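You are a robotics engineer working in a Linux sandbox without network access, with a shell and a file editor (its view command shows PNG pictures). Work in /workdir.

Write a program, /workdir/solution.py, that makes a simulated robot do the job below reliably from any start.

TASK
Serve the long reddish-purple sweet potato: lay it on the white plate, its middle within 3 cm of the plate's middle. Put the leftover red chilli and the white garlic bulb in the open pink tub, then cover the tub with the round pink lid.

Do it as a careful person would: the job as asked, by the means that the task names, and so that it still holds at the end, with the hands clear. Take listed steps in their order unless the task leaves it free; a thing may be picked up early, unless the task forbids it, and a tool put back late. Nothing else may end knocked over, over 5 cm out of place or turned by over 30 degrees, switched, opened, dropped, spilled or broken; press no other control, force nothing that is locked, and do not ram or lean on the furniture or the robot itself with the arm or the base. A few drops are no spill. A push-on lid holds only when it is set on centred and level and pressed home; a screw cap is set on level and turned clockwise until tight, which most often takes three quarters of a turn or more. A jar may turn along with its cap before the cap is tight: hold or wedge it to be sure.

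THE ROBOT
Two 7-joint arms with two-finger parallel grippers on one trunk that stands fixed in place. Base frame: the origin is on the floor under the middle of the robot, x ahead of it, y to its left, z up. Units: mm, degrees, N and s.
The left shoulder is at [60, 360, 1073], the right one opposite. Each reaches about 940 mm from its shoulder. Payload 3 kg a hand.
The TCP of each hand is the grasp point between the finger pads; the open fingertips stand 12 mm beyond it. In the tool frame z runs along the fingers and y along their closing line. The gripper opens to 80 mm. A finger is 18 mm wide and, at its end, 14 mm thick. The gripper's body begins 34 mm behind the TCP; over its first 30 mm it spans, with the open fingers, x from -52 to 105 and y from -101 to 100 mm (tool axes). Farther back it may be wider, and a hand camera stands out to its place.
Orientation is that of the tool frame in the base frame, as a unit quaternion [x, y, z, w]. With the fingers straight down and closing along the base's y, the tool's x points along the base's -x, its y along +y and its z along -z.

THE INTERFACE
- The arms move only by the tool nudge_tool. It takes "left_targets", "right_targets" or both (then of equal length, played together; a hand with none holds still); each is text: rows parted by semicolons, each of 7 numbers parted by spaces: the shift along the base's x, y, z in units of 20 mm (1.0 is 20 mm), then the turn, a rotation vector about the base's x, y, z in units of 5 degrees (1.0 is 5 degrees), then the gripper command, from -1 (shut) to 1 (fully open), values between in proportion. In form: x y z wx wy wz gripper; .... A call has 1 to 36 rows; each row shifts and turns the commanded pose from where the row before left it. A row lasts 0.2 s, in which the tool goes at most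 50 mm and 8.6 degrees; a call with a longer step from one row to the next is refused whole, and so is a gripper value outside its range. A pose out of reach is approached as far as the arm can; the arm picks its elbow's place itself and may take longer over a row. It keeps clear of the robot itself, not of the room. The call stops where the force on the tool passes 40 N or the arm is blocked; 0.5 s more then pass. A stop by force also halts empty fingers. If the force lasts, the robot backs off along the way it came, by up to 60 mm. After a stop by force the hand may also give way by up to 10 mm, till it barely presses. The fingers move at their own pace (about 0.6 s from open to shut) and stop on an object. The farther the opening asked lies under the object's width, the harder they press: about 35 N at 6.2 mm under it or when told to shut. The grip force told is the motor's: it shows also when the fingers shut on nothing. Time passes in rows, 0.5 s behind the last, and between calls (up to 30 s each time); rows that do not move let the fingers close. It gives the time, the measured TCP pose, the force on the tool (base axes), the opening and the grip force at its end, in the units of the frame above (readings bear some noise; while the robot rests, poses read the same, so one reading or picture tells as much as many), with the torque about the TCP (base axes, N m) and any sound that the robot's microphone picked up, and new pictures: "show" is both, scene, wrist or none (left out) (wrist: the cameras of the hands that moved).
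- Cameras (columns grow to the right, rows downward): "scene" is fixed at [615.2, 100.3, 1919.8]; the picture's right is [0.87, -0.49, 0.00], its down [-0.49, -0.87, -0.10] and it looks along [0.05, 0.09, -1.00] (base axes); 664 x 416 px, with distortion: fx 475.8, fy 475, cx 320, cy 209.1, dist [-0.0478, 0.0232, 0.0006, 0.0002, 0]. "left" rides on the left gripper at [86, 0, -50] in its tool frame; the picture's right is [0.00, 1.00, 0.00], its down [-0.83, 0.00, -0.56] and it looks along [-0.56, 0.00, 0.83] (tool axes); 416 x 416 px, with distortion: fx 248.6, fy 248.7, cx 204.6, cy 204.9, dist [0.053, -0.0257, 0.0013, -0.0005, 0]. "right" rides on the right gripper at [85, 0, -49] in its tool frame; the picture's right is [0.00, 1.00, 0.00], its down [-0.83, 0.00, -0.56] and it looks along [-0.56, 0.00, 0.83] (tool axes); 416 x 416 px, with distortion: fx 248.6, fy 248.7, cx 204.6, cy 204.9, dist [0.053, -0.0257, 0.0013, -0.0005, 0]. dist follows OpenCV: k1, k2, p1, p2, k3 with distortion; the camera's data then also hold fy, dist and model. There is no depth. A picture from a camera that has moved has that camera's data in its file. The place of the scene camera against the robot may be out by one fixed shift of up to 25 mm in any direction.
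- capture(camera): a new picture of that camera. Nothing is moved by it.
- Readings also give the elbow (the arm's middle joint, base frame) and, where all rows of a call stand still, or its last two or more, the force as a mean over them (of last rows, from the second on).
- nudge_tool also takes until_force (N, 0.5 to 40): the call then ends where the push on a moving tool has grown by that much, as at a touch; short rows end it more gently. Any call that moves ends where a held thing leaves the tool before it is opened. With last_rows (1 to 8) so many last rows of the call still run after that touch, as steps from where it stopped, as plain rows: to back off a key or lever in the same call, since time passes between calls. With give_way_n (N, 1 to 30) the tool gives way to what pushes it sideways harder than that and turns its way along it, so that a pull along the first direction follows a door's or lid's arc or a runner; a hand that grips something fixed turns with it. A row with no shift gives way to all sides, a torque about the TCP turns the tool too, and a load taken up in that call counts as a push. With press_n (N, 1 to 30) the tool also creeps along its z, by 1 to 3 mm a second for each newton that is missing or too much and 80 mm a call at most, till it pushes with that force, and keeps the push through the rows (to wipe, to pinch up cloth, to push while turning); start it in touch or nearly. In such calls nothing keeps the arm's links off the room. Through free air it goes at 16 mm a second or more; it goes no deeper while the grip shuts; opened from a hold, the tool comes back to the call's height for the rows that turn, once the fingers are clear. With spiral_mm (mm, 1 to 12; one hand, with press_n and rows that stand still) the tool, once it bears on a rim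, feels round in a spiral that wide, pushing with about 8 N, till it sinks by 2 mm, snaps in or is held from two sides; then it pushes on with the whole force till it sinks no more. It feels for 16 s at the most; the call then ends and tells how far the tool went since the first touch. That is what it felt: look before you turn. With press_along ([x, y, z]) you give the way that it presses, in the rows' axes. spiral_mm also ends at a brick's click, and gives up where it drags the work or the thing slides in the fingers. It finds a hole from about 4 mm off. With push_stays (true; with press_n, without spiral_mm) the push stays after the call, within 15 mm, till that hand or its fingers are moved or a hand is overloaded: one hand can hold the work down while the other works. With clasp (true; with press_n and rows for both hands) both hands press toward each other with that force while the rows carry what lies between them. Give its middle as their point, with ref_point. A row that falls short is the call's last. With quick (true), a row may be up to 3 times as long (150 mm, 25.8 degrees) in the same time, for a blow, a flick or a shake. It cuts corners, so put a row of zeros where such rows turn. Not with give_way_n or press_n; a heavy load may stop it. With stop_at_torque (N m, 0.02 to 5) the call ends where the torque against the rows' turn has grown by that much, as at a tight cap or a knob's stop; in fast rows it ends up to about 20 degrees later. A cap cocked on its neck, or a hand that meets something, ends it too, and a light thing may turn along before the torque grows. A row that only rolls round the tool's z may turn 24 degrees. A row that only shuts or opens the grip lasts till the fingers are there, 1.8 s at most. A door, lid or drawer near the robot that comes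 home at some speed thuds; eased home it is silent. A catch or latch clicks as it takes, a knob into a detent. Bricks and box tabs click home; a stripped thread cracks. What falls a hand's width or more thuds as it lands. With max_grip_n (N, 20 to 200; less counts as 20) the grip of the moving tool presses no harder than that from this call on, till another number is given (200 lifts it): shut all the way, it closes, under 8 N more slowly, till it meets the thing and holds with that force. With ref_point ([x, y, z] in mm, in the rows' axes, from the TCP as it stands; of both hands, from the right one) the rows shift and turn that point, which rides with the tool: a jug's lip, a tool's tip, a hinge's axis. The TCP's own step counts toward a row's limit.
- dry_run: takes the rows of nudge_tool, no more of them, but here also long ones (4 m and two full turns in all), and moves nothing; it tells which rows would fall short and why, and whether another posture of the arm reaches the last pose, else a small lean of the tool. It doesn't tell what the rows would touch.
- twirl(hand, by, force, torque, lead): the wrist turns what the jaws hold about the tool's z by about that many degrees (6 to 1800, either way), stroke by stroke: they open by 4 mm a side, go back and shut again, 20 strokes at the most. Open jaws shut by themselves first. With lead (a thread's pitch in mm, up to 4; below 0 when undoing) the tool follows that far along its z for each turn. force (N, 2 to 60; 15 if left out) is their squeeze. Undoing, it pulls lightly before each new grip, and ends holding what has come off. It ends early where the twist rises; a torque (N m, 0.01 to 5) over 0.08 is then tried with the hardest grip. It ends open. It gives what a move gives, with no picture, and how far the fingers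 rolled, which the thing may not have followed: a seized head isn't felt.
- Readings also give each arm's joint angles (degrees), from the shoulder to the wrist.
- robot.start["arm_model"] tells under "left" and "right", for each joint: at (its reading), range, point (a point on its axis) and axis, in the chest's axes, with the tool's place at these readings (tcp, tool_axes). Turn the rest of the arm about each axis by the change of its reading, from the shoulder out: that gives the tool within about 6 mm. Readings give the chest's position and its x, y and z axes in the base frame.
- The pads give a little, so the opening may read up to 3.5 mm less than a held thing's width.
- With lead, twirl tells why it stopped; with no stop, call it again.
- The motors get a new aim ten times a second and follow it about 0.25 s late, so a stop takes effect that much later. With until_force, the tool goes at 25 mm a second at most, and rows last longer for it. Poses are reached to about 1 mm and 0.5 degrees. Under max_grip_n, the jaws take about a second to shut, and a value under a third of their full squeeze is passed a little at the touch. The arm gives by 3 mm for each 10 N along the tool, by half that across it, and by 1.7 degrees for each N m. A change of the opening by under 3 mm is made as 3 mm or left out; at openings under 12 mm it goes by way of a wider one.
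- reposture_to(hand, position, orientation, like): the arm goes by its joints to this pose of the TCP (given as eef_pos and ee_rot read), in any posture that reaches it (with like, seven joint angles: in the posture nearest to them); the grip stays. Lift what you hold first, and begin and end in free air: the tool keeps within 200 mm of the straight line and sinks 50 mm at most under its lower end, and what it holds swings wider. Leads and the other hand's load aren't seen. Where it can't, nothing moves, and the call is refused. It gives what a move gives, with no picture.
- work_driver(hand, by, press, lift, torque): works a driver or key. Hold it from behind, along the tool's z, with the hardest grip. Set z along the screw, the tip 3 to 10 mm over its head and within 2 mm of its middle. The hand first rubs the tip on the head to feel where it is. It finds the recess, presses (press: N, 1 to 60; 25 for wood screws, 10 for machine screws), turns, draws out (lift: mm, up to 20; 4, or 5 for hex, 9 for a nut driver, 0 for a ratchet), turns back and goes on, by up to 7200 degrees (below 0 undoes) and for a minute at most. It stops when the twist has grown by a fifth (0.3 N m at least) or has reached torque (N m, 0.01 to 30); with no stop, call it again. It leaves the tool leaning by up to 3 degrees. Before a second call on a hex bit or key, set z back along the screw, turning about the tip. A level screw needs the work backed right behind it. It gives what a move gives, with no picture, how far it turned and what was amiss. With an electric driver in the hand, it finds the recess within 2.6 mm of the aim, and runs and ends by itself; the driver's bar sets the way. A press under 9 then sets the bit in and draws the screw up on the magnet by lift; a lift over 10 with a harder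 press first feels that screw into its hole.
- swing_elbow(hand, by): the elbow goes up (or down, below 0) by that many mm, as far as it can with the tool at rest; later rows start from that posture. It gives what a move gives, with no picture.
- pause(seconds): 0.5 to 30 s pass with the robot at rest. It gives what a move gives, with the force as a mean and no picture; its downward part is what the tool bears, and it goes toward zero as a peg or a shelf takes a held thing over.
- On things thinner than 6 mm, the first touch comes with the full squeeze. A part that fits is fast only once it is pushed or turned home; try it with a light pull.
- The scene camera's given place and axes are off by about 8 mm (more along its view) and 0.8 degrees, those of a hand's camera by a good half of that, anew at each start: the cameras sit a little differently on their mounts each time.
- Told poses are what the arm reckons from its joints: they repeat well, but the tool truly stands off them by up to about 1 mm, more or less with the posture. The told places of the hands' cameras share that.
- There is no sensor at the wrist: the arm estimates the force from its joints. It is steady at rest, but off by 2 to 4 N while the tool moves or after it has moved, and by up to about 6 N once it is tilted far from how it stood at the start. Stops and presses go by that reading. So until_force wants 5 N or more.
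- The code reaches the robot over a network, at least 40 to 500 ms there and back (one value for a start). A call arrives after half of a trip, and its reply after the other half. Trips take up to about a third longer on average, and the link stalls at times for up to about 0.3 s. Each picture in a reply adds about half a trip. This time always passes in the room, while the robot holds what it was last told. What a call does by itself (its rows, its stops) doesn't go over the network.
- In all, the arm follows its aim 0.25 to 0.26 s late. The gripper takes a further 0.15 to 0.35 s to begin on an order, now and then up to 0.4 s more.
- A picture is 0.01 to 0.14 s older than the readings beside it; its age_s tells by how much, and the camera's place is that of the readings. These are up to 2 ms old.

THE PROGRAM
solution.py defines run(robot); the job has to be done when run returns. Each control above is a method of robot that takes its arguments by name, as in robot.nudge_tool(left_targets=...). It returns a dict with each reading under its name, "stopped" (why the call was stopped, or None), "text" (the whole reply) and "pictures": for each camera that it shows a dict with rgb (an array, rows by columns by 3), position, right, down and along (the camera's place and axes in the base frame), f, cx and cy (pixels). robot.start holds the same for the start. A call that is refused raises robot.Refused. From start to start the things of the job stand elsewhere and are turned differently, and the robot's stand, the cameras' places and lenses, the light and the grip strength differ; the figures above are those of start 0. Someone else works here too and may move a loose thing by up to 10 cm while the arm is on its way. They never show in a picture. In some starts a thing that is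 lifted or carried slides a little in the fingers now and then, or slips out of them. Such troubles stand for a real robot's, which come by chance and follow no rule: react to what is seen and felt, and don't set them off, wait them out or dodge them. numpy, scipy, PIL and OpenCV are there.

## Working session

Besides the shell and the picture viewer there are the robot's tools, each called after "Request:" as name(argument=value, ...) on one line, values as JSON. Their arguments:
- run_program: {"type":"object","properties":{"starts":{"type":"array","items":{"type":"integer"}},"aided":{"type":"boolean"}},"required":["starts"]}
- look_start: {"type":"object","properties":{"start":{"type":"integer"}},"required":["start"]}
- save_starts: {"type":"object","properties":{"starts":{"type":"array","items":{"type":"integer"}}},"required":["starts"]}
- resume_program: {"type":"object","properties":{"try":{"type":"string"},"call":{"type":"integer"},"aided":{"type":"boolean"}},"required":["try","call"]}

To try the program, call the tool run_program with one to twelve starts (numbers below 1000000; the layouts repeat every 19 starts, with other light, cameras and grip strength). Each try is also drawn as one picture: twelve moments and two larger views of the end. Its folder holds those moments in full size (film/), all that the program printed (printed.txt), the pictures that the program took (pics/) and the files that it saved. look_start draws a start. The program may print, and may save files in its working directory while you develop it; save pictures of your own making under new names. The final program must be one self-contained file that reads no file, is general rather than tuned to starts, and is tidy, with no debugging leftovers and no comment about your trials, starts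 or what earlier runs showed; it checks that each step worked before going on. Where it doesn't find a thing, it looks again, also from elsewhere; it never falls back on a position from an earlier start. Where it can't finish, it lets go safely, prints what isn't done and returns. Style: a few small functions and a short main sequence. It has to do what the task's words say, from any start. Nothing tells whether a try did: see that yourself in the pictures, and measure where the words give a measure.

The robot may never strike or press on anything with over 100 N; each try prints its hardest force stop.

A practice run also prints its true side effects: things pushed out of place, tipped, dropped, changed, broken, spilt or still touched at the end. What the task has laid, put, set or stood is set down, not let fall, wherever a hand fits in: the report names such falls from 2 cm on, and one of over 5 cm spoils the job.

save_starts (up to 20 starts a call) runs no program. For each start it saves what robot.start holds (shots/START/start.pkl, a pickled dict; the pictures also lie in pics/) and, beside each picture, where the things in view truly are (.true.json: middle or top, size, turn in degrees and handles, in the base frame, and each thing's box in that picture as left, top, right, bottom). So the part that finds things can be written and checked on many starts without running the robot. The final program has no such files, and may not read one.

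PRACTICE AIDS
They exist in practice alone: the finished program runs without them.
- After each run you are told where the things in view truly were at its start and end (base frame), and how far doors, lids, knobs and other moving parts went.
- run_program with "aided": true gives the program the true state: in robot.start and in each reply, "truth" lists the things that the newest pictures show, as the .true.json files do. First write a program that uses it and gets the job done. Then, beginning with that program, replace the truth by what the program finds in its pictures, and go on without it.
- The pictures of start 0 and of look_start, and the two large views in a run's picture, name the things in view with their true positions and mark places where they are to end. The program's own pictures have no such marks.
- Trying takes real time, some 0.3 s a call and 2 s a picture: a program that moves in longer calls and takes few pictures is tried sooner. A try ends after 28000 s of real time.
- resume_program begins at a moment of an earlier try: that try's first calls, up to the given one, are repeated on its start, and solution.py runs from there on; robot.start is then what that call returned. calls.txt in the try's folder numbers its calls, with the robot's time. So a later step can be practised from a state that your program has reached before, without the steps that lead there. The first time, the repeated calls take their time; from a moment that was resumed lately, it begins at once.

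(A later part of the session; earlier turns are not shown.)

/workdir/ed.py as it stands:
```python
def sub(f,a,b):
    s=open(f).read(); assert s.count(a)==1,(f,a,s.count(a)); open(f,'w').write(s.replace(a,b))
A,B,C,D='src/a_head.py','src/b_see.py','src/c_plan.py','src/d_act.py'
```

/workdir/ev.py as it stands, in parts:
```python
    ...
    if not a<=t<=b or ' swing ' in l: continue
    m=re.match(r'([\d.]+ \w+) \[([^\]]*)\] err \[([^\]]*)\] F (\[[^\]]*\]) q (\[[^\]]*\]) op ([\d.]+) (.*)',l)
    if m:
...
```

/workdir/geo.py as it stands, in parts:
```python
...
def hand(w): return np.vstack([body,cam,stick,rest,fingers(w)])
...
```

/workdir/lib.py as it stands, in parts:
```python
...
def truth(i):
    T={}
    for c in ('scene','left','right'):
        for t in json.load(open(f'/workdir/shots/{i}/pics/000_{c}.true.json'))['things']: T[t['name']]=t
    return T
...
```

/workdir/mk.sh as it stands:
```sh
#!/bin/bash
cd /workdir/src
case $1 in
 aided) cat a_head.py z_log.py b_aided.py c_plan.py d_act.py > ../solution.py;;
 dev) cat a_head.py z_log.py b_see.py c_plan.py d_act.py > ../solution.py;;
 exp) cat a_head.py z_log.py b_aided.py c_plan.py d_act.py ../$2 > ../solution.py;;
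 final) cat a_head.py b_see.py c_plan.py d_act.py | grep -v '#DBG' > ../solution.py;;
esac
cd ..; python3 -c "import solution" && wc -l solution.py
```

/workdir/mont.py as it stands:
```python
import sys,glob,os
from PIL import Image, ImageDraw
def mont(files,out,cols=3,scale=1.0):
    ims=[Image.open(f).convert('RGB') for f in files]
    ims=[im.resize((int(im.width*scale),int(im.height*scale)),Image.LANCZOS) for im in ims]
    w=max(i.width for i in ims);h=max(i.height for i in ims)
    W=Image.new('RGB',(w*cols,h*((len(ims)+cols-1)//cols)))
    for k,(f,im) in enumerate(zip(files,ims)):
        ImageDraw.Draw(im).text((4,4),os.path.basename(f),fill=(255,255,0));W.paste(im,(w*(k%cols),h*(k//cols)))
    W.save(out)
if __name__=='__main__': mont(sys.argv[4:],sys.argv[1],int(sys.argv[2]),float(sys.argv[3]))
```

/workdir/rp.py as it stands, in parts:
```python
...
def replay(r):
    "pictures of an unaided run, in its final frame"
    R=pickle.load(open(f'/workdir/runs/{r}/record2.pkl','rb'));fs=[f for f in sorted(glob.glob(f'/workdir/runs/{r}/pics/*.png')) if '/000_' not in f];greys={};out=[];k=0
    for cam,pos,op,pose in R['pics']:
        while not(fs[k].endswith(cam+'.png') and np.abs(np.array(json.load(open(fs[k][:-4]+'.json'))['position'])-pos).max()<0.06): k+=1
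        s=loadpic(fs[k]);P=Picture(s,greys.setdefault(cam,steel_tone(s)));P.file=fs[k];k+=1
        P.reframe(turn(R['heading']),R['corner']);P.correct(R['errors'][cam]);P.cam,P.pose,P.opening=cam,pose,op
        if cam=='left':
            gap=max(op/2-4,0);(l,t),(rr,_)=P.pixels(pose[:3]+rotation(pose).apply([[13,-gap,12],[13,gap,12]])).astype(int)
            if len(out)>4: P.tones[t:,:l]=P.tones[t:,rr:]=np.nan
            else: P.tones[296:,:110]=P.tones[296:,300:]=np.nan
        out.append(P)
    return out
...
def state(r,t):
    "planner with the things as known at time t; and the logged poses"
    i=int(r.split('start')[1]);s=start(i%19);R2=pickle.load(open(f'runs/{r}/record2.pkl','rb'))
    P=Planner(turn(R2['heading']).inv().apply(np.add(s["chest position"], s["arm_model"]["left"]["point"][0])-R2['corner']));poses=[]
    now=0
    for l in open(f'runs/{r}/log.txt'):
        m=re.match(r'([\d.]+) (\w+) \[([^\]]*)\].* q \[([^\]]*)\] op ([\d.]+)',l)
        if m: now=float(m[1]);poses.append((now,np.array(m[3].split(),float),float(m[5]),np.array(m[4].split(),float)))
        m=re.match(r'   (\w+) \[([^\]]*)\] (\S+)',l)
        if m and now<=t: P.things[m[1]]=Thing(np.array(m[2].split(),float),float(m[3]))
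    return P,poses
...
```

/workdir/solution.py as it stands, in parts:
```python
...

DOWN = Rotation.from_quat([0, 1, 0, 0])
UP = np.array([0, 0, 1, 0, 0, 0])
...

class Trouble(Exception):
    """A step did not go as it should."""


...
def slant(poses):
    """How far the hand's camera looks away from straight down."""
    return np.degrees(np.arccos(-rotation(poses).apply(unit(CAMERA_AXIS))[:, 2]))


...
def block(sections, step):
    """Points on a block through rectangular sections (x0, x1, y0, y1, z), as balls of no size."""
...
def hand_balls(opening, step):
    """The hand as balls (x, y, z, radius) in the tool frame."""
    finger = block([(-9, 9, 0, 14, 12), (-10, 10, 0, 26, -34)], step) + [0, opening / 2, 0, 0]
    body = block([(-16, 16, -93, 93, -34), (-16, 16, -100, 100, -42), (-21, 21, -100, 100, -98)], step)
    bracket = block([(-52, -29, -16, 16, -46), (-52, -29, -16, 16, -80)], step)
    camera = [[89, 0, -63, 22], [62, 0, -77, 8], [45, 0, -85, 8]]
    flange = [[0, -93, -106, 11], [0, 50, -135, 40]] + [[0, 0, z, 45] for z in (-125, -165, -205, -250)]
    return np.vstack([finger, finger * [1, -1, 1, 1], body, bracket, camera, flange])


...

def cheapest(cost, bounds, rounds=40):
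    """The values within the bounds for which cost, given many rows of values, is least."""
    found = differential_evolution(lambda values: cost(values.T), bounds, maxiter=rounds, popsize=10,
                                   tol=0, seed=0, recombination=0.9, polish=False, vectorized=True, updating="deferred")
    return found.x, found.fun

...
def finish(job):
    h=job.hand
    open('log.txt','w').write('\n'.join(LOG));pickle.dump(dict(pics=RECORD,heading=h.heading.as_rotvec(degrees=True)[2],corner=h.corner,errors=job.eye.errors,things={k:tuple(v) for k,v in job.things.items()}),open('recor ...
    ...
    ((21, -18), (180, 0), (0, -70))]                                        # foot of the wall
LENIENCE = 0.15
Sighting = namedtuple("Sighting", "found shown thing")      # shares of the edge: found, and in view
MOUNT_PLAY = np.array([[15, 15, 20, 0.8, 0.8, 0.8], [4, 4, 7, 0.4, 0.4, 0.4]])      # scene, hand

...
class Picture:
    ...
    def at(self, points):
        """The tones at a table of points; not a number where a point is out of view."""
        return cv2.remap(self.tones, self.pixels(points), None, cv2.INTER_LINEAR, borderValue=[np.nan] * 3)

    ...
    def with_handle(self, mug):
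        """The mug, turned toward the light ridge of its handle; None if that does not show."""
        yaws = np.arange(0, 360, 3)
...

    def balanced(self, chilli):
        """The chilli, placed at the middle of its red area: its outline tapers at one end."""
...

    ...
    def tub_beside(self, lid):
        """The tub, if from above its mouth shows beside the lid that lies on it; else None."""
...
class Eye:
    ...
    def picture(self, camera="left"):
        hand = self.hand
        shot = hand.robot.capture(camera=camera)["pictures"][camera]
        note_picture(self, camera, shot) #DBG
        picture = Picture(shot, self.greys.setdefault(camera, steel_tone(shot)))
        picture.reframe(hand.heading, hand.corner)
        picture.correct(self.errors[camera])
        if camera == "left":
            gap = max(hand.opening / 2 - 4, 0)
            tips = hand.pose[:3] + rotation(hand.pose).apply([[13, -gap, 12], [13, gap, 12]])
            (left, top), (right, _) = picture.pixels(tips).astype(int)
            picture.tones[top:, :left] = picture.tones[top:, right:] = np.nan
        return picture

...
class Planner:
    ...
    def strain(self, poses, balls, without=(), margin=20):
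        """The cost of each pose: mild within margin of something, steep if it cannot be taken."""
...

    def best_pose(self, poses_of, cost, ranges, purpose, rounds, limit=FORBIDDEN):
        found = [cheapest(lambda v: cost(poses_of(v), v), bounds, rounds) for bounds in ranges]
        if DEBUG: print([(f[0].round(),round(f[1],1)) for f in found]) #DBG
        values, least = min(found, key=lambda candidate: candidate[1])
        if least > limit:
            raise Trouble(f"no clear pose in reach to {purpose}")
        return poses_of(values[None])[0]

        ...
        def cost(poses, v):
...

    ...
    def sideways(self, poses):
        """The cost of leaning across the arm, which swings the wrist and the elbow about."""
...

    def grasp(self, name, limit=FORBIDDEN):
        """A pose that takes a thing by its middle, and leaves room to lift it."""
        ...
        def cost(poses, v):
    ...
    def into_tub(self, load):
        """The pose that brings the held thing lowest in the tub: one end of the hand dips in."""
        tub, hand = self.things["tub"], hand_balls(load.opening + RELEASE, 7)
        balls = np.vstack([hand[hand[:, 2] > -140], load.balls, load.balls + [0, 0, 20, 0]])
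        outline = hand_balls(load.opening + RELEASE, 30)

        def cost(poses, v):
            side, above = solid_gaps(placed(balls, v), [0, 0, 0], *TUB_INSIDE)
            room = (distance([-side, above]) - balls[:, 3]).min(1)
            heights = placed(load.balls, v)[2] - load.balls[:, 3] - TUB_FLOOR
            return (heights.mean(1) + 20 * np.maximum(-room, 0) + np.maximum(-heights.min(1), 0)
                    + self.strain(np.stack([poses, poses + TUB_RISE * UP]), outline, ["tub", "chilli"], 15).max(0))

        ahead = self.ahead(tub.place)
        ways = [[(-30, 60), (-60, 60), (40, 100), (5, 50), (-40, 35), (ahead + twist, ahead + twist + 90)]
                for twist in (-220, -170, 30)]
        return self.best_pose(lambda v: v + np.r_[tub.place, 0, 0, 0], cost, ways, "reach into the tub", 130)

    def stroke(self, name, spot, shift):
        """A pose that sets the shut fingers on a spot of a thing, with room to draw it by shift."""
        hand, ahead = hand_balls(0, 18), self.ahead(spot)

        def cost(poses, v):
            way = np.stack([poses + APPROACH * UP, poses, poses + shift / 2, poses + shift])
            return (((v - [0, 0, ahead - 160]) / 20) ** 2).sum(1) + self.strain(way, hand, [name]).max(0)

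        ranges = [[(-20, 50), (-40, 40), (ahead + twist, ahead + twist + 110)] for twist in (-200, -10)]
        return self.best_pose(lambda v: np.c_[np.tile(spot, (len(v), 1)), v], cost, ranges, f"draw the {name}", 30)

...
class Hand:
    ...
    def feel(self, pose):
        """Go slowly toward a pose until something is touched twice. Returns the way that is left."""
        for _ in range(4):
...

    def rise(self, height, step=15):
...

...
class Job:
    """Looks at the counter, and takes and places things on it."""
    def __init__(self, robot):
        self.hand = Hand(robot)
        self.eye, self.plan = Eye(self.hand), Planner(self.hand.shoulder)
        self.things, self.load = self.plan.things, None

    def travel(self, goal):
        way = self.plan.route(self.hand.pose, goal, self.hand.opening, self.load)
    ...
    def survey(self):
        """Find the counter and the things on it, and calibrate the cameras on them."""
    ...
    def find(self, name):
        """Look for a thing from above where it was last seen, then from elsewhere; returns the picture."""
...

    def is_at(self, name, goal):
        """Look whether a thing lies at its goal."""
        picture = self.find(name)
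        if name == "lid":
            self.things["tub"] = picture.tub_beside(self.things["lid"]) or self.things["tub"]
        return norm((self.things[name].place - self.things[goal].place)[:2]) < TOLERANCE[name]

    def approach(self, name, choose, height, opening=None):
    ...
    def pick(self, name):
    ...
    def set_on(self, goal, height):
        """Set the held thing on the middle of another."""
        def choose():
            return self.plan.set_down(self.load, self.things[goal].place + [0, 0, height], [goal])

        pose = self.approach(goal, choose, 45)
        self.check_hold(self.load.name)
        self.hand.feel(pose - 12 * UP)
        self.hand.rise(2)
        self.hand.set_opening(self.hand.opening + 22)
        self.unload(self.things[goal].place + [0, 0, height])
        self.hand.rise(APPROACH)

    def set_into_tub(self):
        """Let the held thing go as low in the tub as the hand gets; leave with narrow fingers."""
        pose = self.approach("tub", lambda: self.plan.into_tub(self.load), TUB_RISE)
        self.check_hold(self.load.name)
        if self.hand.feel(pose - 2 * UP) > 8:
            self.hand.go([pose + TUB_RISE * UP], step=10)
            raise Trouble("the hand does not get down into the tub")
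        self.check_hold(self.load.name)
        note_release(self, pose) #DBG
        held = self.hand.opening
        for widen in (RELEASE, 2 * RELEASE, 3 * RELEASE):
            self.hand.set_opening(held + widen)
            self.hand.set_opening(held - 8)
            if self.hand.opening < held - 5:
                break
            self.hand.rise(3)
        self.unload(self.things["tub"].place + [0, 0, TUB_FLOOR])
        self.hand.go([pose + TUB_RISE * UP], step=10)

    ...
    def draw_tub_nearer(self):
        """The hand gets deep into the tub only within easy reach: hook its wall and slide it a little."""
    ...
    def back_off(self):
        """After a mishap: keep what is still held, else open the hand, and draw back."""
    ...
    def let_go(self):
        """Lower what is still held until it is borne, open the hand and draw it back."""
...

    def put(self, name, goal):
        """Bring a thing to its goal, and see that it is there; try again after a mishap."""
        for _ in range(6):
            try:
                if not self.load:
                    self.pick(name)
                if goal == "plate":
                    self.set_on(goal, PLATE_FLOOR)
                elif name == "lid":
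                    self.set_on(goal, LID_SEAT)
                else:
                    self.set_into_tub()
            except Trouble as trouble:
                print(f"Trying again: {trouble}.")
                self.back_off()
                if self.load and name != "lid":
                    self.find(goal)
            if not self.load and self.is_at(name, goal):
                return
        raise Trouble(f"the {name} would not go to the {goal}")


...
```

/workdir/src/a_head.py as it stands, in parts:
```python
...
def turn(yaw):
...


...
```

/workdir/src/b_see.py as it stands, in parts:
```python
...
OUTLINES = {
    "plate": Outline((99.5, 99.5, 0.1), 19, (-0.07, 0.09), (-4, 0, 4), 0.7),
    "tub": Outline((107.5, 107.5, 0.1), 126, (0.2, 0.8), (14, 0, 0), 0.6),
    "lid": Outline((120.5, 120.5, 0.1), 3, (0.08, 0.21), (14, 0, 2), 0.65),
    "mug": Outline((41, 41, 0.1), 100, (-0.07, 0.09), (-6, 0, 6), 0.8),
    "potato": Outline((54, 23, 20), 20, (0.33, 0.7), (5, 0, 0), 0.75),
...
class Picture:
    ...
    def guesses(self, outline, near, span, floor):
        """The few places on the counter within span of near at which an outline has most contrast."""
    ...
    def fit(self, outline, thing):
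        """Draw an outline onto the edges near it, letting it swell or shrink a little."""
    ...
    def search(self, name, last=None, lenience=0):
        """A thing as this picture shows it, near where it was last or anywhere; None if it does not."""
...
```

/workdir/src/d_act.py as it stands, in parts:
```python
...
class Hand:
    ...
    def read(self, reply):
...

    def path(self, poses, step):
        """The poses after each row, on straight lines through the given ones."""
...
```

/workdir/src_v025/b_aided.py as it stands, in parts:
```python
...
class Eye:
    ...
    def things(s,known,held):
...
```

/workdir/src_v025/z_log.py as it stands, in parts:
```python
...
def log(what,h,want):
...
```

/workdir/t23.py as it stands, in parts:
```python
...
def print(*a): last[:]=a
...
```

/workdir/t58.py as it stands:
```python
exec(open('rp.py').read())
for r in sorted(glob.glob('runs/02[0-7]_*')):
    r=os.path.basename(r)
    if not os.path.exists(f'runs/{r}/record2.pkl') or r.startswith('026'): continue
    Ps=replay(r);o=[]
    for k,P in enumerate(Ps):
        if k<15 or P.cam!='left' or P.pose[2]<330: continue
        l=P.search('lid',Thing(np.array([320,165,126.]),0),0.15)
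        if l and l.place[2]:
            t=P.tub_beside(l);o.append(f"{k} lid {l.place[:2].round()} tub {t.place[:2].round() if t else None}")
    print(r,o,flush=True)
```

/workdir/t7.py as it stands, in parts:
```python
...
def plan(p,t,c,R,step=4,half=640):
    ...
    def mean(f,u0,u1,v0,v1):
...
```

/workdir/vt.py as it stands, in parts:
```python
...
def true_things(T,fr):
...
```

```bash
cd /workdir && sed -i '1a import os' t58.py && python3 t58.py 2>&1 | tail -50; cat t57.py; grep -n "   tub" runs/027_start46/log.txt; grep -n "^13[3-9].*\|^14[0-3].*\|^16[0-3]" runs/027_start46/log.txt
```

```text
020_start19 ['17 lid [314. 148.] tub None']
020_start30 ['15 lid [333. 162.] tub None']
021_start20 ['17 lid [319. 160.] tub None']
021_start21 ['18 lid [316. 153.] tub None']
021_start23 ['16 lid [340. 160.] tub None']
021_start25 ['16 lid [339. 166.] tub None']
021_start27 []
021_start29 ['18 lid [334. 165.] tub None']
021_start31 ['17 lid [338. 159.] tub None']
021_start36 ['15 lid [344. 164.] tub None']
022_start39 ['18 lid [316. 158.] tub None']
022_start40 ['18 lid [316. 154.] tub None']
022_start46 ['16 lid [322. 158.] tub None']
022_start48 ['18 lid [343. 162.] tub None']
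022_start50 ['16 lid [341. 163.] tub None']
022_start53 []
025_start41 ['21 lid [318. 159.] tub None']
025_start42 ['19 lid [338. 161.] tub [334. 141.]']
025_start43 ['19 lid [347. 162.] tub None']
025_start44 ['17 lid [341. 158.] tub None']
025_start45 ['21 lid [317. 157.] tub None']
025_start47 ['19 lid [317. 152.] tub None']
025_start49 ['19 lid [340. 161.] tub None']
025_start51 ['17 lid [338. 166.] tub None']
025_start52 ['17 lid [339. 161.] tub None']
025_start53 ['21 lid [331. 160.] tub None']
025_start54 ['24 lid [335. 159.] tub None']
025_start55 ['17 lid [336. 164.] tub None']
027_start39 ['19 lid [288. 157.] tub [308. 163.]', '21 lid [261. 215.] tub [305. 167.]', '23 lid [301. 163.] tub None']
027_start42 ['19 lid [363. 161.] tub [339. 161.]', '21 lid [340. 162.] tub None']
027_start46 ['19 lid [284. 166.] tub [310. 174.]', '21 lid [314. 216.] tub [312. 178.]', '23 lid [313. 172.] tub None']
exec(open('rp.py').read())
for f in sorted(glob.glob('runs/02[25]*/log.txt')):
    L=open(f).read().split('\n');print(f[5:16],[re.sub(' +',' ',l)[5:].replace(' 0. ] ','').replace('moved','m') for l in L if l.startswith('   tub')][-4:],[re.sub(' +',' ',l) for l in L if l.startswith('   lid')][-1:])
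23:   tub [338.2 158.7   0. ] -0 moved 0.0
40:   tub [337.9 159.1   0. ] 0 moved 0.5
87:   tub [336.6 159.    0. ] 0 moved 1.4
117:   tub [328.6 165.6   0. ] 0 moved 10.4
134:   tub [316.7 171.4   0. ] -0 moved 13.2
166:   tub [315.1 173.    0. ] 0 moved 2.3
109:133.4 move [ 366.1  191.   193.9   27.2   19.1 -206.8] err [-0.4  0.2 -0.8  0.2 -0.1  0.2] F [-0.1, 0.3, 0.2] q [ -48.   -1.   20.  129.  -43.   39. -159.] op 13.6 
110:139.7 move [ 366.1  191.1   65.2   26.7   18.8 -206.9] err [-0.4  0.3  7.5 -0.3 -0.4  0.1] F [0.7, 0.5, 0.0] q [ -50.   13.   20.  130.  -65.   32. -138.] op 13.6 stopped in row 28 (left hand): the force on the tool changed by as much as was asked; the commanded pose now lies on the row's line, as far along as the tool got
111:140.7 move [ 366.3  190.4   65.8   27.2   19.1 -207.1] err [-0.2 -0.4  8.1  0.2 -0.  -0.2] F [-0.8, 1.4, -0.5] q [ -49.   13.   20.  130.  -66.   32. -137.] op 13.6 stopped in row 2 (left hand): the force on the tool changed by as much as was asked; the commanded pose now lies on the row's line, as far along as the tool got
112:143.9 move [ 366.8  191.3  193.9   27.1   19.5 -207.2] err [ 0.2  0.5 -0.8  0.1  0.4 -0.3] F [1.2, -0.1, 0.7] q [ -50.   -1.   21.  129.  -43.   39. -159.] op 13.6 
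123:161.5 move [ 345.8  206.1   65.8   18.1   27.6 -185.8] err [ 0.3  0.   8.1 -0.4  0.1  0.5] F [-0.5, 1.4, 1.6] q [ -55.   13.   28.  129.  -58.   46. -124.] op 13.4 stopped in row 28 (left hand): the force on the tool changed by as much as was asked; the commanded pose now lies on the row's line, as far along as the tool got
124:162.6 move [ 346.5  206.    64.8   18.4   27.3 -186.2] err [ 0.9 -0.1  7.1 -0.2 -0.2  0.1] F [0.4, 0.6, 2.7] q [ -54.   13.   28.  129.  -58.   46. -124.] op 13.6 stopped in row 2 (left hand): the force on the tool changed by as much as was asked; the commanded pose now lies on the row's line, as far along as the tool got
```

```bash
cd /workdir && cat > t59.py <<'E'
exec(open('rp.py').read())
import os
for r in sorted(glob.glob('runs/02[0-7]_*')):
    r=os.path.basename(r)
    if not os.path.exists(f'runs/{r}/record2.pkl') or r.startswith('026'): continue
    i=int(r.split('start')[1]);R2=pickle.load(open(f'runs/{r}/record2.pkl','rb'))
    T=true_things(truth(i%19).values(),(turn(R2['heading']),R2['corner']))
    L=open(f'runs/{r}/log.txt').read().split('\n');o=[];last=None
    for k,l in enumerate(L):
        m=re.match(r'   tub \[([^\]]*)\]',l)
        if m:
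            last=np.array(m[1].split(),float)[:2]
            if o and o[-1].startswith('R'): o.append(f'->{(last-prev).round().astype(int)}')
        if l==' REL':
            p=np.array(re.match(r'[\d.]+ \w+ \[([^\]]*)\]',L[k-1])[1].split(),float);prev=last;e=re.search(r'err \[([^\]]*)\]',L[k-1])[1].split()[2]
            o.append(f'R{np.r_[p[:2]-last,p[2:]].round().astype(int)}e{e}')
        if l.startswith('   tub') and len(o)==0: first=last
    print(r[:3],i%19,(first-T['tub'].place[:2]).round() if 'tub' in T else None,re.sub(' +',' ',' '.join(o)))
E
python3 t59.py
```

```text
020 0 [-24.  -3.] R[ 21 -45 67 23 -32 -187]e1.8 ->[-1 -2] R[ 5 -50 64 17 -33 -186]e2.4 ->[-2 -3]
020 11 [-1. -1.] R[ 36 -41 62 29 -26 -166]e4.4 ->[-2 0] R[ 22 41 58 22 22 -214]e5.3 ->[-2 -1]
021 1 [-23.  -2.] R[ 46 -31 66 36 -19 -158]e4.1 ->[-1 2] R[ 35 -37 60 31 -20 -152]e2.3 ->[3 0]
021 2 [-22.  -3.] R[ 19 -45 68 23 -31 -187]e2.4 ->[-3 -2] R[ 37 -34 62 32 -17 -149]e2.2 ->[ 1 -2]
021 4 [ 1. -1.] R[ 37 27 62 30 17 -206]e4.2 ->[-1 0] R[ 47 -4 59 29 -12 78]e6.4 ->[2 2]
021 6 [ 0. -0.] R[ 40 -26 61 28 -21 86]e1.3 ->[1 2] R[47 0 57 30 -9 85]e4.4 ->[2 3]
021 8 [-210. -466.] 
021 10 [ 0. -0.] R[ 29 34 59 25 24 -193]e1.4 ->[-1 2] R[ 23 41 58 22 22 -215]e5.3 ->[-1 1]
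021 12 [ 0. -1.] R[ 45 -18 60 28 -20 79]e4.1 ->[2 3] R[ 28 36 55 25 19 -222]e2.6 ->[-1 0]
021 17 [-1. -2.] R[ 44 24 59 34 14 -214]e0.1 ->[-4 5] R[ 30 34 52 26 16 -227]e-0.5 ->[0 0]
022 1 [-24.  -2.] R[ 48 26 60 38 7 -230]e0.7 ->[1 2] R[ 30 -41 60 29 -21 -152]e1.3 ->[-1 -2]
022 2 [-23.  -2.] R[ 42 -25 68 35 -13 -153]e2.4 ->[-1 0] R[ 35 -36 61 31 -18 -148]e1.2 ->[-1 -1]
022 8 [-1.  0.] R[ 20 38 62 21 25 -193]e5. ->[-10 6] R[ 17 44 59 19 25 -206]e6.1 ->[-1 1]
022 10 [ 2. -1.] R[ 39 -24 60 27 -20 86]e2.5 ->[3 4] R[ 27 37 56 25 19 -221]e3. ->[1 2]
022 12 [ 0. -1.] R[ 45 -20 61 29 -20 82]e4. ->[1 2] R[ 32 33 53 27 15 -230]e0.5 ->[1 2]
022 15 [ 2. -1.] 
025 3 [-20.  -2.] R[ 46 5 66 38 -1 -227]e2.2 ->[0 2] R[ 34 -38 62 32 -21 -155]e0.9 ->[ 0 -1]
025 4 [ 1. -0.] R[ 34 28 62 28 19 -202]e3.7 ->[-1 1] R[ 24 41 57 22 22 -216]e4.4 ->[0 0]
025 5 [ 0. -2.] R[ 39 -21 61 28 -19 90]e2.7 ->[4 3] R[ 33 34 54 27 16 -229]e1.3 ->[2 3]
025 6 [ 1. -1.] R[ 38 -24 62 27 -21 87]e3.7 ->[1 1] R[46 1 56 30 -7 86]e3.4 ->[2 2]
025 7 [-25.  -2.] R[ 42 14 61 35 4 -228]e-0.4 ->[0 3] R[ 30 -40 60 28 -21 -153]e1.2 ->[ 1 -2]
025 9 [-24.  -4.] R[ 44 15 61 36 3 -228]e-0. ->[0 0] R[ 35 -37 62 32 -18 -148]e1.6 ->[ 1 -2]
025 11 [ 0. -1.] R[ 43 -18 61 30 -18 89]e2.7 ->[5 5] R[ 28 37 54 26 19 -223]e1.7 ->[0 0]
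025 13 [ 0. -1.] R[ 39 -20 60 28 -19 90]e2.2 ->[4 4] R[ 30 34 54 26 17 -226]e1.9 ->[1 2]
025 14 [ 1. -1.] R[ 38 -22 62 27 -20 87]e4.3 ->[2 2] R[ 26 39 57 24 20 -219]e4. ->[0 1]
025 15 [0. 0.] R[ 25 37 59 22 26 -185]e1.1 ->[ 0 -1] R[ 23 40 57 22 21 -215]e4.8 ->[-2 1]
025 16 [0. 0.] R[ 34 31 61 28 20 -205]e2.7 ->[-2 0] R[ 24 39 58 23 21 -217]e5.6 ->[0 0]
025 17 [-0. -1.] R[ 41 -24 61 27 -22 83]e2.1 ->[0 2] R[ 47 -2 58 29 -10 82]e5.2 ->[0 2]
027 1 [-24.  -2.] R[ 43 20 62 36 5 -229]e2. ->[-1 2] R[ 36 26 62 33 7 -228]e2.8 ->[-1 3]
027 4 [1. 0.] R[ 36 26 60 30 16 -211]e1.5 ->[-2 0] R[ 26 38 55 24 20 -219]e2.7 ->[0 1]
027 8 [-9.  6.] R[ 18 40 65 18 27 -186]e7.1 ->[-12 6] R[ 14 45 58 17 26 -202]e5.8 ->[-2 2]
```

```bash
cd /workdir && grep -h "REL" runs/02[0-7]*/printed.txt | awk '{print $2,$10}' | sort | uniq -c | tr '\n' ';'; python3 - <<'E'
exec(open('/workdir/vt.py').read())
for i in (8,15,4):
    print([ (k,{a:b for a,b in v.items() if a in('size','middle','turn','turned','turn_deg')}) for k,v in truth(i).items() if 'chilli' in k])
E
ls runs/027_start46/pics/*.png | sed -n '12,20p'; python3 mont.py m.png 3 1.0 $(ls runs/027_start46/pics/*.png | sed -n '14,19p')
```

```text
      1 chilli 30;      2 chilli 31;      6 chilli 32;      8 chilli 33;      4 chilli 34;      1 chilli 35;      2 chilli 36;      1 chilli 37;      2 chilli 38;      1 chilli 39;      1 chilli 44;      1 garlic 27;      1 garlic 28;      3 garlic 29;      2 garlic 30;      4 garlic 31;      4 garlic 32;      3 garlic 33;      1 garlic 34;      4 garlic 35;      5 garlic 36;      1 garlic 39;[('chilli', {'size': [105.0, 18.0, 15.0]})]
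[('chilli', {'size': [105.0, 18.0, 15.0]})]
[('chilli', {'size': [105.0, 18.0, 15.0]})]
runs/027_start46/pics/056_left.png
runs/027_start46/pics/060_left.png
runs/027_start46/pics/067_left.png
runs/027_start46/pics/082_left.png
runs/027_start46/pics/091_left.png
runs/027_start46/pics/094_left.png
runs/027_start46/pics/107_left.png
runs/027_start46/pics/111_left.png
runs/027_start46/pics/122_left.png
```

View /workdir/m.png

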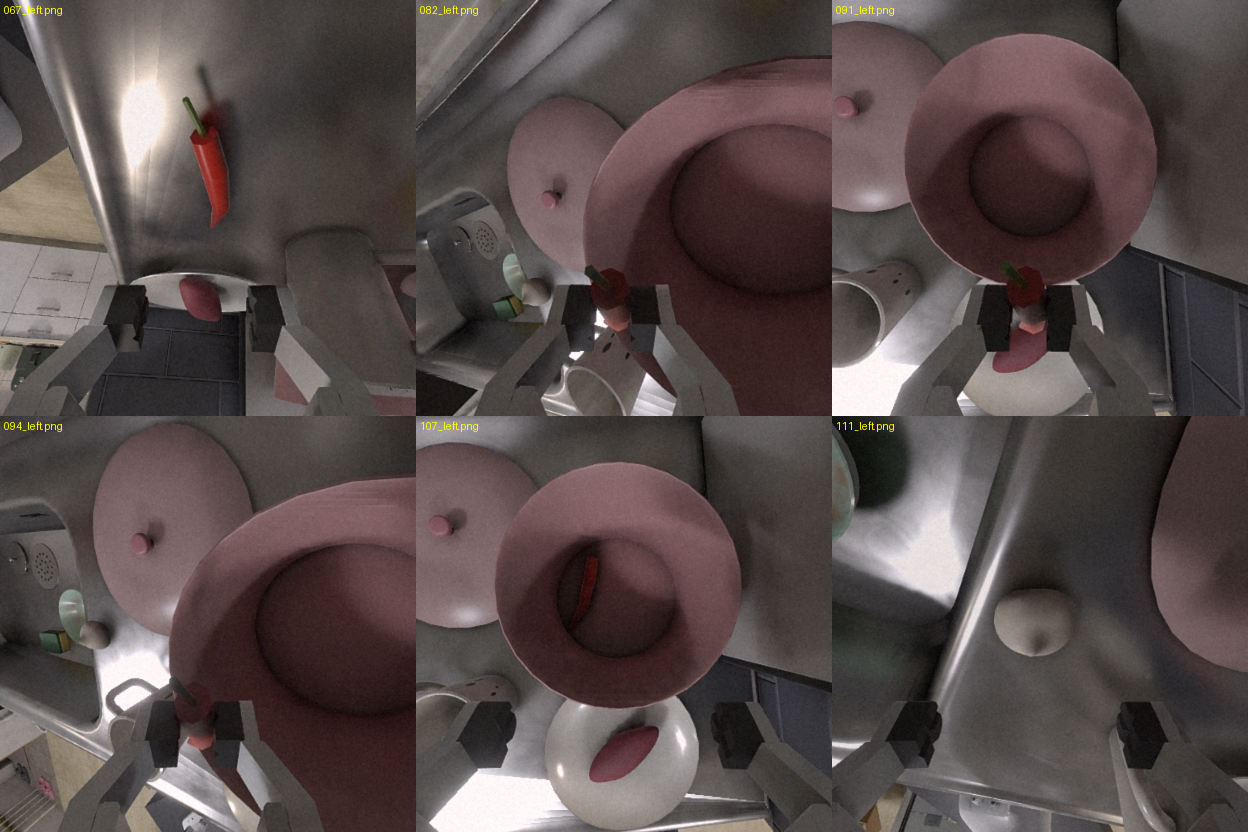

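```bash
cd /workdir && cat > t60.py <<'E'
exec(open('rp.py').read())
import os
def best(P,name,last):
    o=OUTLINES[name];s=[P.fit(o,g) for g in P.guesses(o,last,115,0)]
    return max([x.found for x in s],default=0)
for r in sorted(glob.glob('runs/02[0-7]_*')):
    r=os.path.basename(r)
    if not os.path.exists(f'runs/{r}/record2.pkl') or r.startswith('026'): continue
    Ps=replay(r);L=open(f'runs/{r}/log.txt').read().split('\n');o=[];n=0;wait=False
    for l in L:
        m=re.match(r'   tub \[([^\]]*)\]',l)
        if m: tub=np.array(m[1].split(),float)
        if l==' REL': wait=True
        m=re.match(r' PIC (\d+)',l)
        if m and wait:
            name=['chilli','garlic'][min(n,1)];n+=1;wait=False;o.append(f'{name} {best(Ps[int(m[1])],name,tub):.2f}')
    print(r,o,flush=True)
E
python3 t60.py; cat src/a_head.py src/b_see.py src/c_plan.py src/d_act.py | grep -v '#DBG' | awk 'length>108{print length": "$0}'
```

```text
020_start19 ['chilli 0.88', 'garlic 1.00']
020_start30 ['chilli 0.86', 'garlic 0.99']
021_start20 ['chilli 0.89', 'garlic 0.82']
021_start21 ['chilli 0.83', 'garlic 0.99']
021_start23 ['chilli 0.84', 'garlic 0.98']
021_start25 ['chilli 0.82', 'garlic 0.76']
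021_start27 []
021_start29 ['chilli 0.83', 'garlic 0.94']
021_start31 ['chilli 0.80', 'garlic 0.94']
021_start36 ['chilli 0.84', 'garlic 0.96']
022_start39 ['chilli 0.74', 'garlic 1.00']
022_start40 ['chilli 0.88', 'garlic 0.98']
022_start46 ['chilli 0.73', 'garlic 0.77']
022_start48 ['chilli 0.84', 'garlic 0.99']
022_start50 ['chilli 0.80', 'garlic 1.00']
022_start53 []
025_start41 ['chilli 0.87', 'garlic 1.00']
025_start42 ['chilli 0.83', 'garlic 0.99']
025_start43 ['chilli 0.83', 'garlic 1.00']
025_start44 ['chilli 0.81', 'garlic 0.86']
025_start45 ['chilli 0.86', 'garlic 0.99']
025_start47 ['chilli 0.79', 'garlic 0.99']
025_start49 ['chilli 0.82', 'garlic 0.90']
025_start51 ['chilli 0.82', 'garlic 0.98']
025_start52 ['chilli 0.80', 'garlic 0.94']
025_start53 ['chilli 0.80', 'garlic 0.97']
025_start54 ['chilli 0.77', 'garlic 0.99']
025_start55 ['chilli 0.83', 'garlic 0.73']
027_start39 ['chilli 0.81', 'garlic 0.83']
027_start42 ['chilli 0.79', 'garlic 0.88']
027_start46 ['chilli 0.76', 'garlic 0.81']
120:                                    tol=0, seed=0, recombination=0.9, polish=False, vectorized=True, updating="deferred")
131:     return np.stack(np.meshgrid(np.arange(low[0], high[0], step), np.arange(low[1], high[1], step), z, indexing="ij"), -1)[:, :, 0]
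114:         self.place, self.axes = np.array(shot["position"]), np.array([shot["right"], shot["down"], shot["along"]])
113:             inner, outer = [self.at(points[:, None] + normals[:, None] * (offsets + side)[:, None]) @ outline.mix
110:             thing, swell = Thing(thing.place + [*change[:2], 0], thing.yaw + change[2]), change[3].clip(-4, 4)
112:         _, areas = cv2.connectedComponents(np.uint8(self.at(chilli.place + offsets + [0, 0, 7])[..., 0] > 0.42))
112:         return self.with_handle(thing) if name == "mug" else self.balanced(thing) if name == "chilli" else thing
112:         return points, np.nan_to_num(np.dstack(np.gradient(picture.at(points)[..., 2], step))).clip(-0.05, 0.05)
114:         strength = cv2.blur(slope @ lighter, tuple(np.array(size[::-1]) // step + 1), anchor=(0, 0)).clip(-0.5, 1)
111:             return ((slant(poses) / 8) ** 2 + ((v[:, 0] - height) / 25) ** 2 + ((poses[:, 5] - spin) / 12) ** 2
117:         ranges = [[shifts, (-45, 50), (-45, 45), (ahead + twist, ahead + twist + 90)] for twist in (-200, -110, -20)]
114:             return np.c_[target + turn(v[:, 0]).apply(load.grasp[:3] - load.thing.place), lean, load.grasp[5] + v]
115:                     + self.strain(np.stack([poses, poses + TUB_RISE * UP]), outline, ["tub", "chilli"], 15).max(0))
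109:         return self.best_pose(lambda v: v + np.r_[tub.place, 0, 0, 0], cost, ways, "reach into the tub", 130)
115:         return self.best_pose(lambda v: np.c_[np.tile(spot, (len(v), 1)), v], cost, ranges, f"draw the {name}", 30)
110:             beyond = beyond + np.maximum(75 - norm(poses[..., :2] - self.things["mug"].place[:2], axis=-1), 0)
110:         print(f"Stopped because {trouble}. Not done:", ", ".join(f"{name} to {goal}" for name, goal in steps))
```

```bash
cd /workdir && rm -rf src_v027 && cp -r src src_v027 && python3 - <<'E'
exec(open('ed.py').read())
s=open(A).read()
a=s.index('DOWN = Rotation');b=s.index('class Trouble')
s=s[:a]+'''GOALS = {"potato": "plate", "chilli": "tub", "garlic": "tub", "lid": "tub"}
TOLERANCE = {"potato": 18, "chilli": 80, "garlic": 80, "lid": 10}       # from the goal's middle
FOODS = ["potato", "chilli", "garlic"]

DOWN = Rotation.from_quat([0, 1, 0, 0])
UP = np.array([0, 0, 1, 0, 0, 0])
REACH = 714                                    # shoulder to wrist, arm nearly straight
CAMERA, CAMERA_AXIS = np.array([86, 0, -50]), np.array([-0.56, 0, 0.83])        # in the tool frame
PARKED = np.array([260, -260, 1250])           # where the right hand waits, in the base frame

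COUNTER_HEIGHT, COUNTER_DEPTH, SINK_EDGE = 860, 600, 545
FURNITURE = np.array([                         # boxes to keep out of: low corner, high corner
    [[-45, -400, -99], [900, 0, 900]],         # side wall (a fridge, with its handles)
    [[212, 0, 0], [900, 40, 110]],             # leaning chopping board, foot
    [[212, 0, 0], [900, 31, 470]],             # leaning chopping board, upper part
    [[330, 0, 405], [900, 1200, 900]],         # rack
    [[170, 0, 680], [900, 1200, 900]]], np.float32)     # wall cupboard
SIEVE = (386, 479, 310, 84, 24)                # hangs from the rack: middle, radius, half thickness
BESIDE_SIEVE = np.array([SIEVE[0] + 12, SIEVE[1] - 100, 0])
VIEWS = [((200, 340, 0), 400, -10),            # of the counter: target, height and twist of the hand
         ((200, 300, 0), 400, -100), ((310, 200, 0), 420, -165), ((190, 340, 0), 420, -180)]

# Each thing as upright solids in a row: (place along the thing, foot radius, top radius, height).
SOLIDS = {
    "potato": [(-35, 21, 21, 42), (0, 23, 23, 42), (35, 21, 21, 42)],
    "chilli": [(along, 10, 10, 15) for along in (-44, -22, 0, 22, 44)],
    "garlic": [(0, 25, 25, 46)],
    "plate": [(0, 100, 100, 21)],
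    "tub": [(0, 84, 108, 126)],
    "lid": [(0, 120, 120, 14), (0, 80, 80, 25), (0, 12, 12, 44)],
    "mug": [(0, 41, 41, 100), (52, 12, 12, 90), (68, 12, 12, 90)],
}
TUB_INSIDE = (78, 102.5, 126)
TUB_FLOOR, PLATE_FLOOR, LID_SEAT = 4, 4, 126
SUPPORTS = [("tub", 80, TUB_FLOOR), ("plate", 95, PLATE_FLOOR), ("lid", 115, 20)]   # radius, height
DEBUG = False #DBG

# How to take hold: the TCP's height, the opening before and while holding, the squeeze, the
# wanted shift and pitch toward the camera's side, and the leeway in shift, pitch, roll, yaw.
Grip = namedtuple("Grip", "height opening holding force shift pitch leeway")
GRIPS = {
    "potato": Grip(20, 72, (30, 56), 20, 0, 0, (10, 15, 10, 8)),
    "chilli": Grip(0, 40, (5, 23), 20, 23, 17, (2, 7, 3, 8)),
    "garlic": Grip(21, 72, (34, 57), 30, 0, 0, (0.5, 15, 8, 999)),
    "lid": Grip(41, 48, (7, 27), 40, 0, 0, (1, 15, 3, 999)),
}
APPROACH, TUB_RISE = 70, 135                   # the hand comes down from this high; into the tub
RELEASE = 8                                    # the fingers open by this much inside the tub
EASY_REACH = 845                               # from the shoulder to the tub's middle, seen from above
HOOK = (-68, 0, 112)                           # a spot inside the tub's near wall

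Thing = namedtuple("Thing", "place yaw")       # middle of its foot; direction of its long axis
Load = namedtuple("Load", "name thing grasp opening balls")


'''+s[b:]
open(A,'w').write(s)
sub(A,'''    found = differential_evolution(lambda values: cost(values.T), bounds, maxiter=rounds, popsize=10,
                                   tol=0, seed=0, recombination=0.9, polish=False, vectorized=True, updating="deferred")''',
'''    found = differential_evolution(
        lambda values: cost(values.T), bounds, maxiter=rounds, popsize=10, tol=0, seed=0,
        recombination=0.9, polish=False, vectorized=True, updating="deferred")''')
sub(A,"def cheapest(cost, bounds, rounds=40):","def cheapest(cost, bounds, rounds):")
sub(A,'''    body = block([(-16, 16, -93, 93, -34), (-16, 16, -100, 100, -42), (-21, 21, -100, 100, -98)], step)''',
'''    body = block([(-16, 16, -93, 93, -34), (-16, 16, -100, 100, -42), (-21, 21, -100, 100, -98)], step)''')

sub(B,'''    return np.stack(np.meshgrid(np.arange(low[0], high[0], step), np.arange(low[1], high[1], step), z, indexing="ij"), -1)[:, :, 0]''',
'''    x, y = np.mgrid[low[0]:high[0]:step, low[1]:high[1]:step]
    return np.dstack([x, y, np.full(x.shape, z)])''')
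sub(B,'''        self.place, self.axes = np.array(shot["position"]), np.array([shot["right"], shot["down"], shot["along"]])''',
'''        self.place = np.array(shot["position"])
        self.axes = np.array([shot["right"], shot["down"], shot["along"]])''')
sub(B,'''            inner, outer = [self.at(points[:, None] + normals[:, None] * (offsets + side)[:, None]) @ outline.mix
                            for side in (-1.5 * pixel, 1.5 * pixel)]''',
'''            inner, outer = [self.at(points[:, None] + normals[:, None] * way[:, None]) @ outline.mix
                            for way in (offsets - 1.5 * pixel, offsets + 1.5 * pixel)]''')
sub(B,'''            thing, swell = Thing(thing.place + [*change[:2], 0], thing.yaw + change[2]), change[3].clip(-4, 4)''',
'''            thing = Thing(thing.place + [*change[:2], 0], thing.yaw + change[2])
            swell = change[3].clip(-4, 4)''')
sub(B,'''        _, areas = cv2.connectedComponents(np.uint8(self.at(chilli.place + offsets + [0, 0, 7])[..., 0] > 0.42))''',
'''        red = self.at(chilli.place + offsets + [0, 0, 7])[..., 0] > 0.42
        _, areas = cv2.connectedComponents(np.uint8(red))''')
sub(B,'''        return self.with_handle(thing) if name == "mug" else self.balanced(thing) if name == "chilli" else thing''',
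'''        if name == "mug":
            return self.with_handle(thing)
        return self.balanced(thing) if name == "chilli" else thing''')
sub(B,'''        return points, np.nan_to_num(np.dstack(np.gradient(picture.at(points)[..., 2], step))).clip(-0.05, 0.05)''',
'''        slope = np.dstack(np.gradient(picture.at(points)[..., 2], step))
        return points, np.nan_to_num(slope).clip(-0.05, 0.05)''')
sub(B,'''        strength = cv2.blur(slope @ lighter, tuple(np.array(size[::-1]) // step + 1), anchor=(0, 0)).clip(-0.5, 1)''',
'''        window = tuple(np.array(size[::-1]) // step + 1)
        strength = cv2.blur(slope @ lighter, window, anchor=(0, 0)).clip(-0.5, 1)''')
sub(B,"LENIENCE = 0.15\n","LENIENCE = 0.15                                # less of the edge will do near a thing's last place\n")
sub(B,'''MOUNT_PLAY = np.array([[15, 15, 20, 0.8, 0.8, 0.8], [4, 4, 7, 0.4, 0.4, 0.4]])      # scene, hand''',
'''MOUNT_PLAY = np.array([[15, 15, 20, 0.8, 0.8, 0.8],         # likely shift and turn: scene camera,
                       [4, 4, 7, 0.4, 0.4, 0.4]])           # and the hand's''')
sub(B,'''        if camera == "left":
            gap''','''        if camera == "left":                   # blank out the fingers
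            gap''')

sub(C,'''            return ((slant(poses) / 8) ** 2 + ((v[:, 0] - height) / 25) ** 2 + ((poses[:, 5] - spin) / 12) ** 2
                    + self.sideways(poses) + self.strain(poses, hand, margin=45))''',
'''            off = np.c_[slant(poses), v[:, 0] - height, poses[:, 5] - spin] / [8, 25, 12]
            return (off ** 2).sum(1) + self.sideways(poses) + self.strain(poses, hand, margin=45)''')
sub(C,'''        ranges = [[shifts, (-45, 50), (-45, 45), (ahead + twist, ahead + twist + 90)] for twist in (-200, -110, -20)]''',
'''        ranges = [[shifts, (-45, 50), (-45, 45), (spin, spin + 90)] for spin in ahead + [-200, -110, -20]]''')
sub(C,'''            return np.c_[target + turn(v[:, 0]).apply(load.grasp[:3] - load.thing.place), lean, load.grasp[5] + v]''',
'''            place = target + turn(v[:, 0]).apply(load.grasp[:3] - load.thing.place)
            return np.c_[place, lean, load.grasp[5] + v]''')
sub(C,'''            return (heights.mean(1) + 20 * np.maximum(-room, 0) + np.maximum(-heights.min(1), 0)
                    + self.strain(np.stack([poses, poses + TUB_RISE * UP]), outline, ["tub", "chilli"], 15).max(0))

        ahead = self.ahead(tub.place)
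        ways = [[(-30, 60), (-60, 60), (40, 100), (5, 50), (-40, 35), (ahead + twist, ahead + twist + 90)]
                for twist in (-220, -170, 30)]
        return self.best_pose(lambda v: v + np.r_[tub.place, 0, 0, 0], cost, ways, "reach into the tub", 130)''',
'''            way = np.stack([poses, poses + TUB_RISE * UP])
            return (heights.mean(1) + 20 * np.maximum(-room, 0) + np.maximum(-heights.min(1), 0)
                    + self.strain(way, outline, ["tub", "chilli"], 15).max(0))

        ranges = [[(-30, 60), (-60, 60), (40, 100), (5, 50), (-40, 35), (spin, spin + 90)]
                  for spin in self.ahead(tub.place) + [-220, -170, 30]]
        return self.best_pose(poses_of, cost, ranges, "reach into the tub", 130)''')
sub(C,'''        outline = hand_balls(load.opening + RELEASE, 30)

''','''        outline = hand_balls(load.opening + RELEASE, 30)

        def poses_of(v):
            return v + np.r_[tub.place, 0, 0, 0]

''')
sub(C,'''        hand, ahead = hand_balls(0, 18), self.ahead(spot)

''','''        hand, ahead = hand_balls(0, 18), self.ahead(spot)

        def poses_of(v):
            return np.c_[np.tile(spot, (len(v), 1)), v]

''')
sub(C,'''        ranges = [[(-20, 50), (-40, 40), (ahead + twist, ahead + twist + 110)] for twist in (-200, -10)]
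        return self.best_pose(lambda v: np.c_[np.tile(spot, (len(v), 1)), v], cost, ranges, f"draw the {name}", 30)''',
'''        ranges = [[(-20, 50), (-40, 40), (spin, spin + 110)] for spin in ahead + [-200, -10]]
        return self.best_pose(poses_of, cost, ranges, f"draw the {name}", 30)''')
sub(C,'''            beyond = beyond + np.maximum(75 - norm(poses[..., :2] - self.things["mug"].place[:2], axis=-1), 0)''',
'''            from_mug = norm(poses[..., :2] - self.things["mug"].place[:2], axis=-1)
            beyond = beyond + np.maximum(75 - from_mug, 0)''')
sub(C,'''    def best_pose(self, poses_of, cost, ranges, purpose, rounds, limit=FORBIDDEN):
''','''    def best_pose(self, poses_of, cost, ranges, purpose, rounds, limit=FORBIDDEN):
        """The cheapest of the poses that poses_of makes from values within one of the ranges."""
''')

sub(D,'''        self.things, self.load = self.plan.things, None
''','''        self.things, self.load = self.plan.things, None
        self.done = dict.fromkeys(GOALS, False)
''')
sub(D,'''    def is_at(self, name, goal):
        """Look whether a thing lies at its goal."""
        picture = self.find(name)
        if name == "lid":
            self.things["tub"] = picture.tub_beside(self.things["lid"]) or self.things["tub"]
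        return norm((self.things[name].place - self.things[goal].place)[:2]) < TOLERANCE[name]
''','''    def is_done(self, name):
        """Look whether a thing lies at its goal."""
        picture = self.find(name)
        if name == "lid":
            self.things["tub"] = picture.tub_beside(self.things["lid"]) or self.things["tub"]
        offset = self.things[name].place - self.things[GOALS[name]].place
        self.done[name] = norm(offset[:2]) < TOLERANCE[name]
        return self.done[name]
''')
sub(D,'''        self.hand.feel(pose - 12 * UP)
        self.hand.rise(2)''','''        if self.hand.feel(pose - 12 * UP) < 2:
            raise Trouble(f"the {goal} does not bear the {self.load.name}")
        self.hand.rise(2)''')
sub(D,"self.hand.feel(pose - 2 * UP) > 8","self.hand.feel(pose - 2 * UP) > 11")
s=open(D).read()
a=s.index("    def put(self")
s=s[:a]+'''    def deliver(self, name):
        """Take a thing, unless it is in the hand already, and set it down at its goal."""
        if not self.load:
            self.pick(name)
        elif name != "lid":
            self.find(GOALS[name])
        if name == "potato":
            self.set_on("plate", PLATE_FLOOR)
        elif name == "lid":
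            self.set_on("tub", LID_SEAT)
        else:
            self.set_into_tub()

    def put(self, name):
        """Bring a thing to its goal, and see that it is there; try again after a mishap."""
        for attempt in range(6):
            try:
                if attempt and not self.load and self.is_done(name):
                    return
                self.deliver(name)
            except Trouble as trouble:
                print(f"Trying again: {trouble}.")
                self.back_off()
        if self.load or not self.is_done(name):
            raise Trouble(f"the {name} would not go to the {GOALS[name]}")


def run(robot):
    job = Job(robot)
    try:
        job.survey()
        job.put("potato")
        job.draw_tub_nearer()
        job.put("chilli")
        job.put("garlic")
        job.put("lid")
        if not job.is_done("potato"):
            job.put("potato")
    except (Trouble, robot.Refused) as trouble:
        undone = [f"{name} to {goal}" for name, goal in GOALS.items() if not job.done[name]]
        print(f"Stopped because {trouble}. Not done: {', '.join(undone) or 'the last look'}.")
        job.let_go()
    finally: finish(job) #DBG
'''
open(D,'w').write(s)
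E
./mk.sh final && awk 'length>106{print length": "$0}' solution.py; python3 -m pyflakes solution.py 2>&1 | head; grep -n "LOG\|DEBUG\|log(\|note_\|print(" solution.py; python3 -c "
import numpy as np
print(type(np.degrees(np.arctan2(1,2))), np.degrees(np.arctan2(1,2))+[1,2])"
```

```text
1007 solution.py
108:         self.tones = cv2.remap(tones(shot["rgb"]) - grey, *maps, cv2.INTER_LINEAR, borderValue=[np.nan] * 3)
107:         return cv2.remap(self.tones, self.pixels(points), None, cv2.INTER_LINEAR, borderValue=[np.nan] * 3)
108:             if name in FOODS and other in things and norm((thing.place - things[other].place)[:2]) < radius:
108:             off = np.c_[v[:, 0] - grip.shift, axes[:, 2, 0] + grip.pitch, axes[:, 2, 1], skew] / grip.leeway
107:             return (v[:, 0] / 60) ** 2 + self.sideways(poses) / 4 + self.strain(way, balls, without).max(0)
107:         self.shoulder = self.local(np.add(start["chest position"], start["arm_model"]["left"]["point"][0]))
107:         """Look for a thing from above where it was last seen, then from elsewhere; returns the picture."""
python3.13: No module named pyflakes
196:    """A picture as redness, blueness and lightness: log(red / green), log(blue / green), log(green)."""
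197:    red, green, blue = cv2.split(np.log(cv2.GaussianBlur(rgb.astype(np.float32), (0, 0), 0.8) + 4))
683:        print("The right hand touched something; it stays where it is.")
987:                print(f"Trying again: {trouble}.")
1006:        print(f"Stopped because {trouble}. Not done: {', '.join(undone) or 'the last look'}.")
<class 'numpy.float64'> [27.56505118 28.56505118]
```

```bash
cd /workdir && ./mk.sh dev
```

```text
1037 solution.py
```

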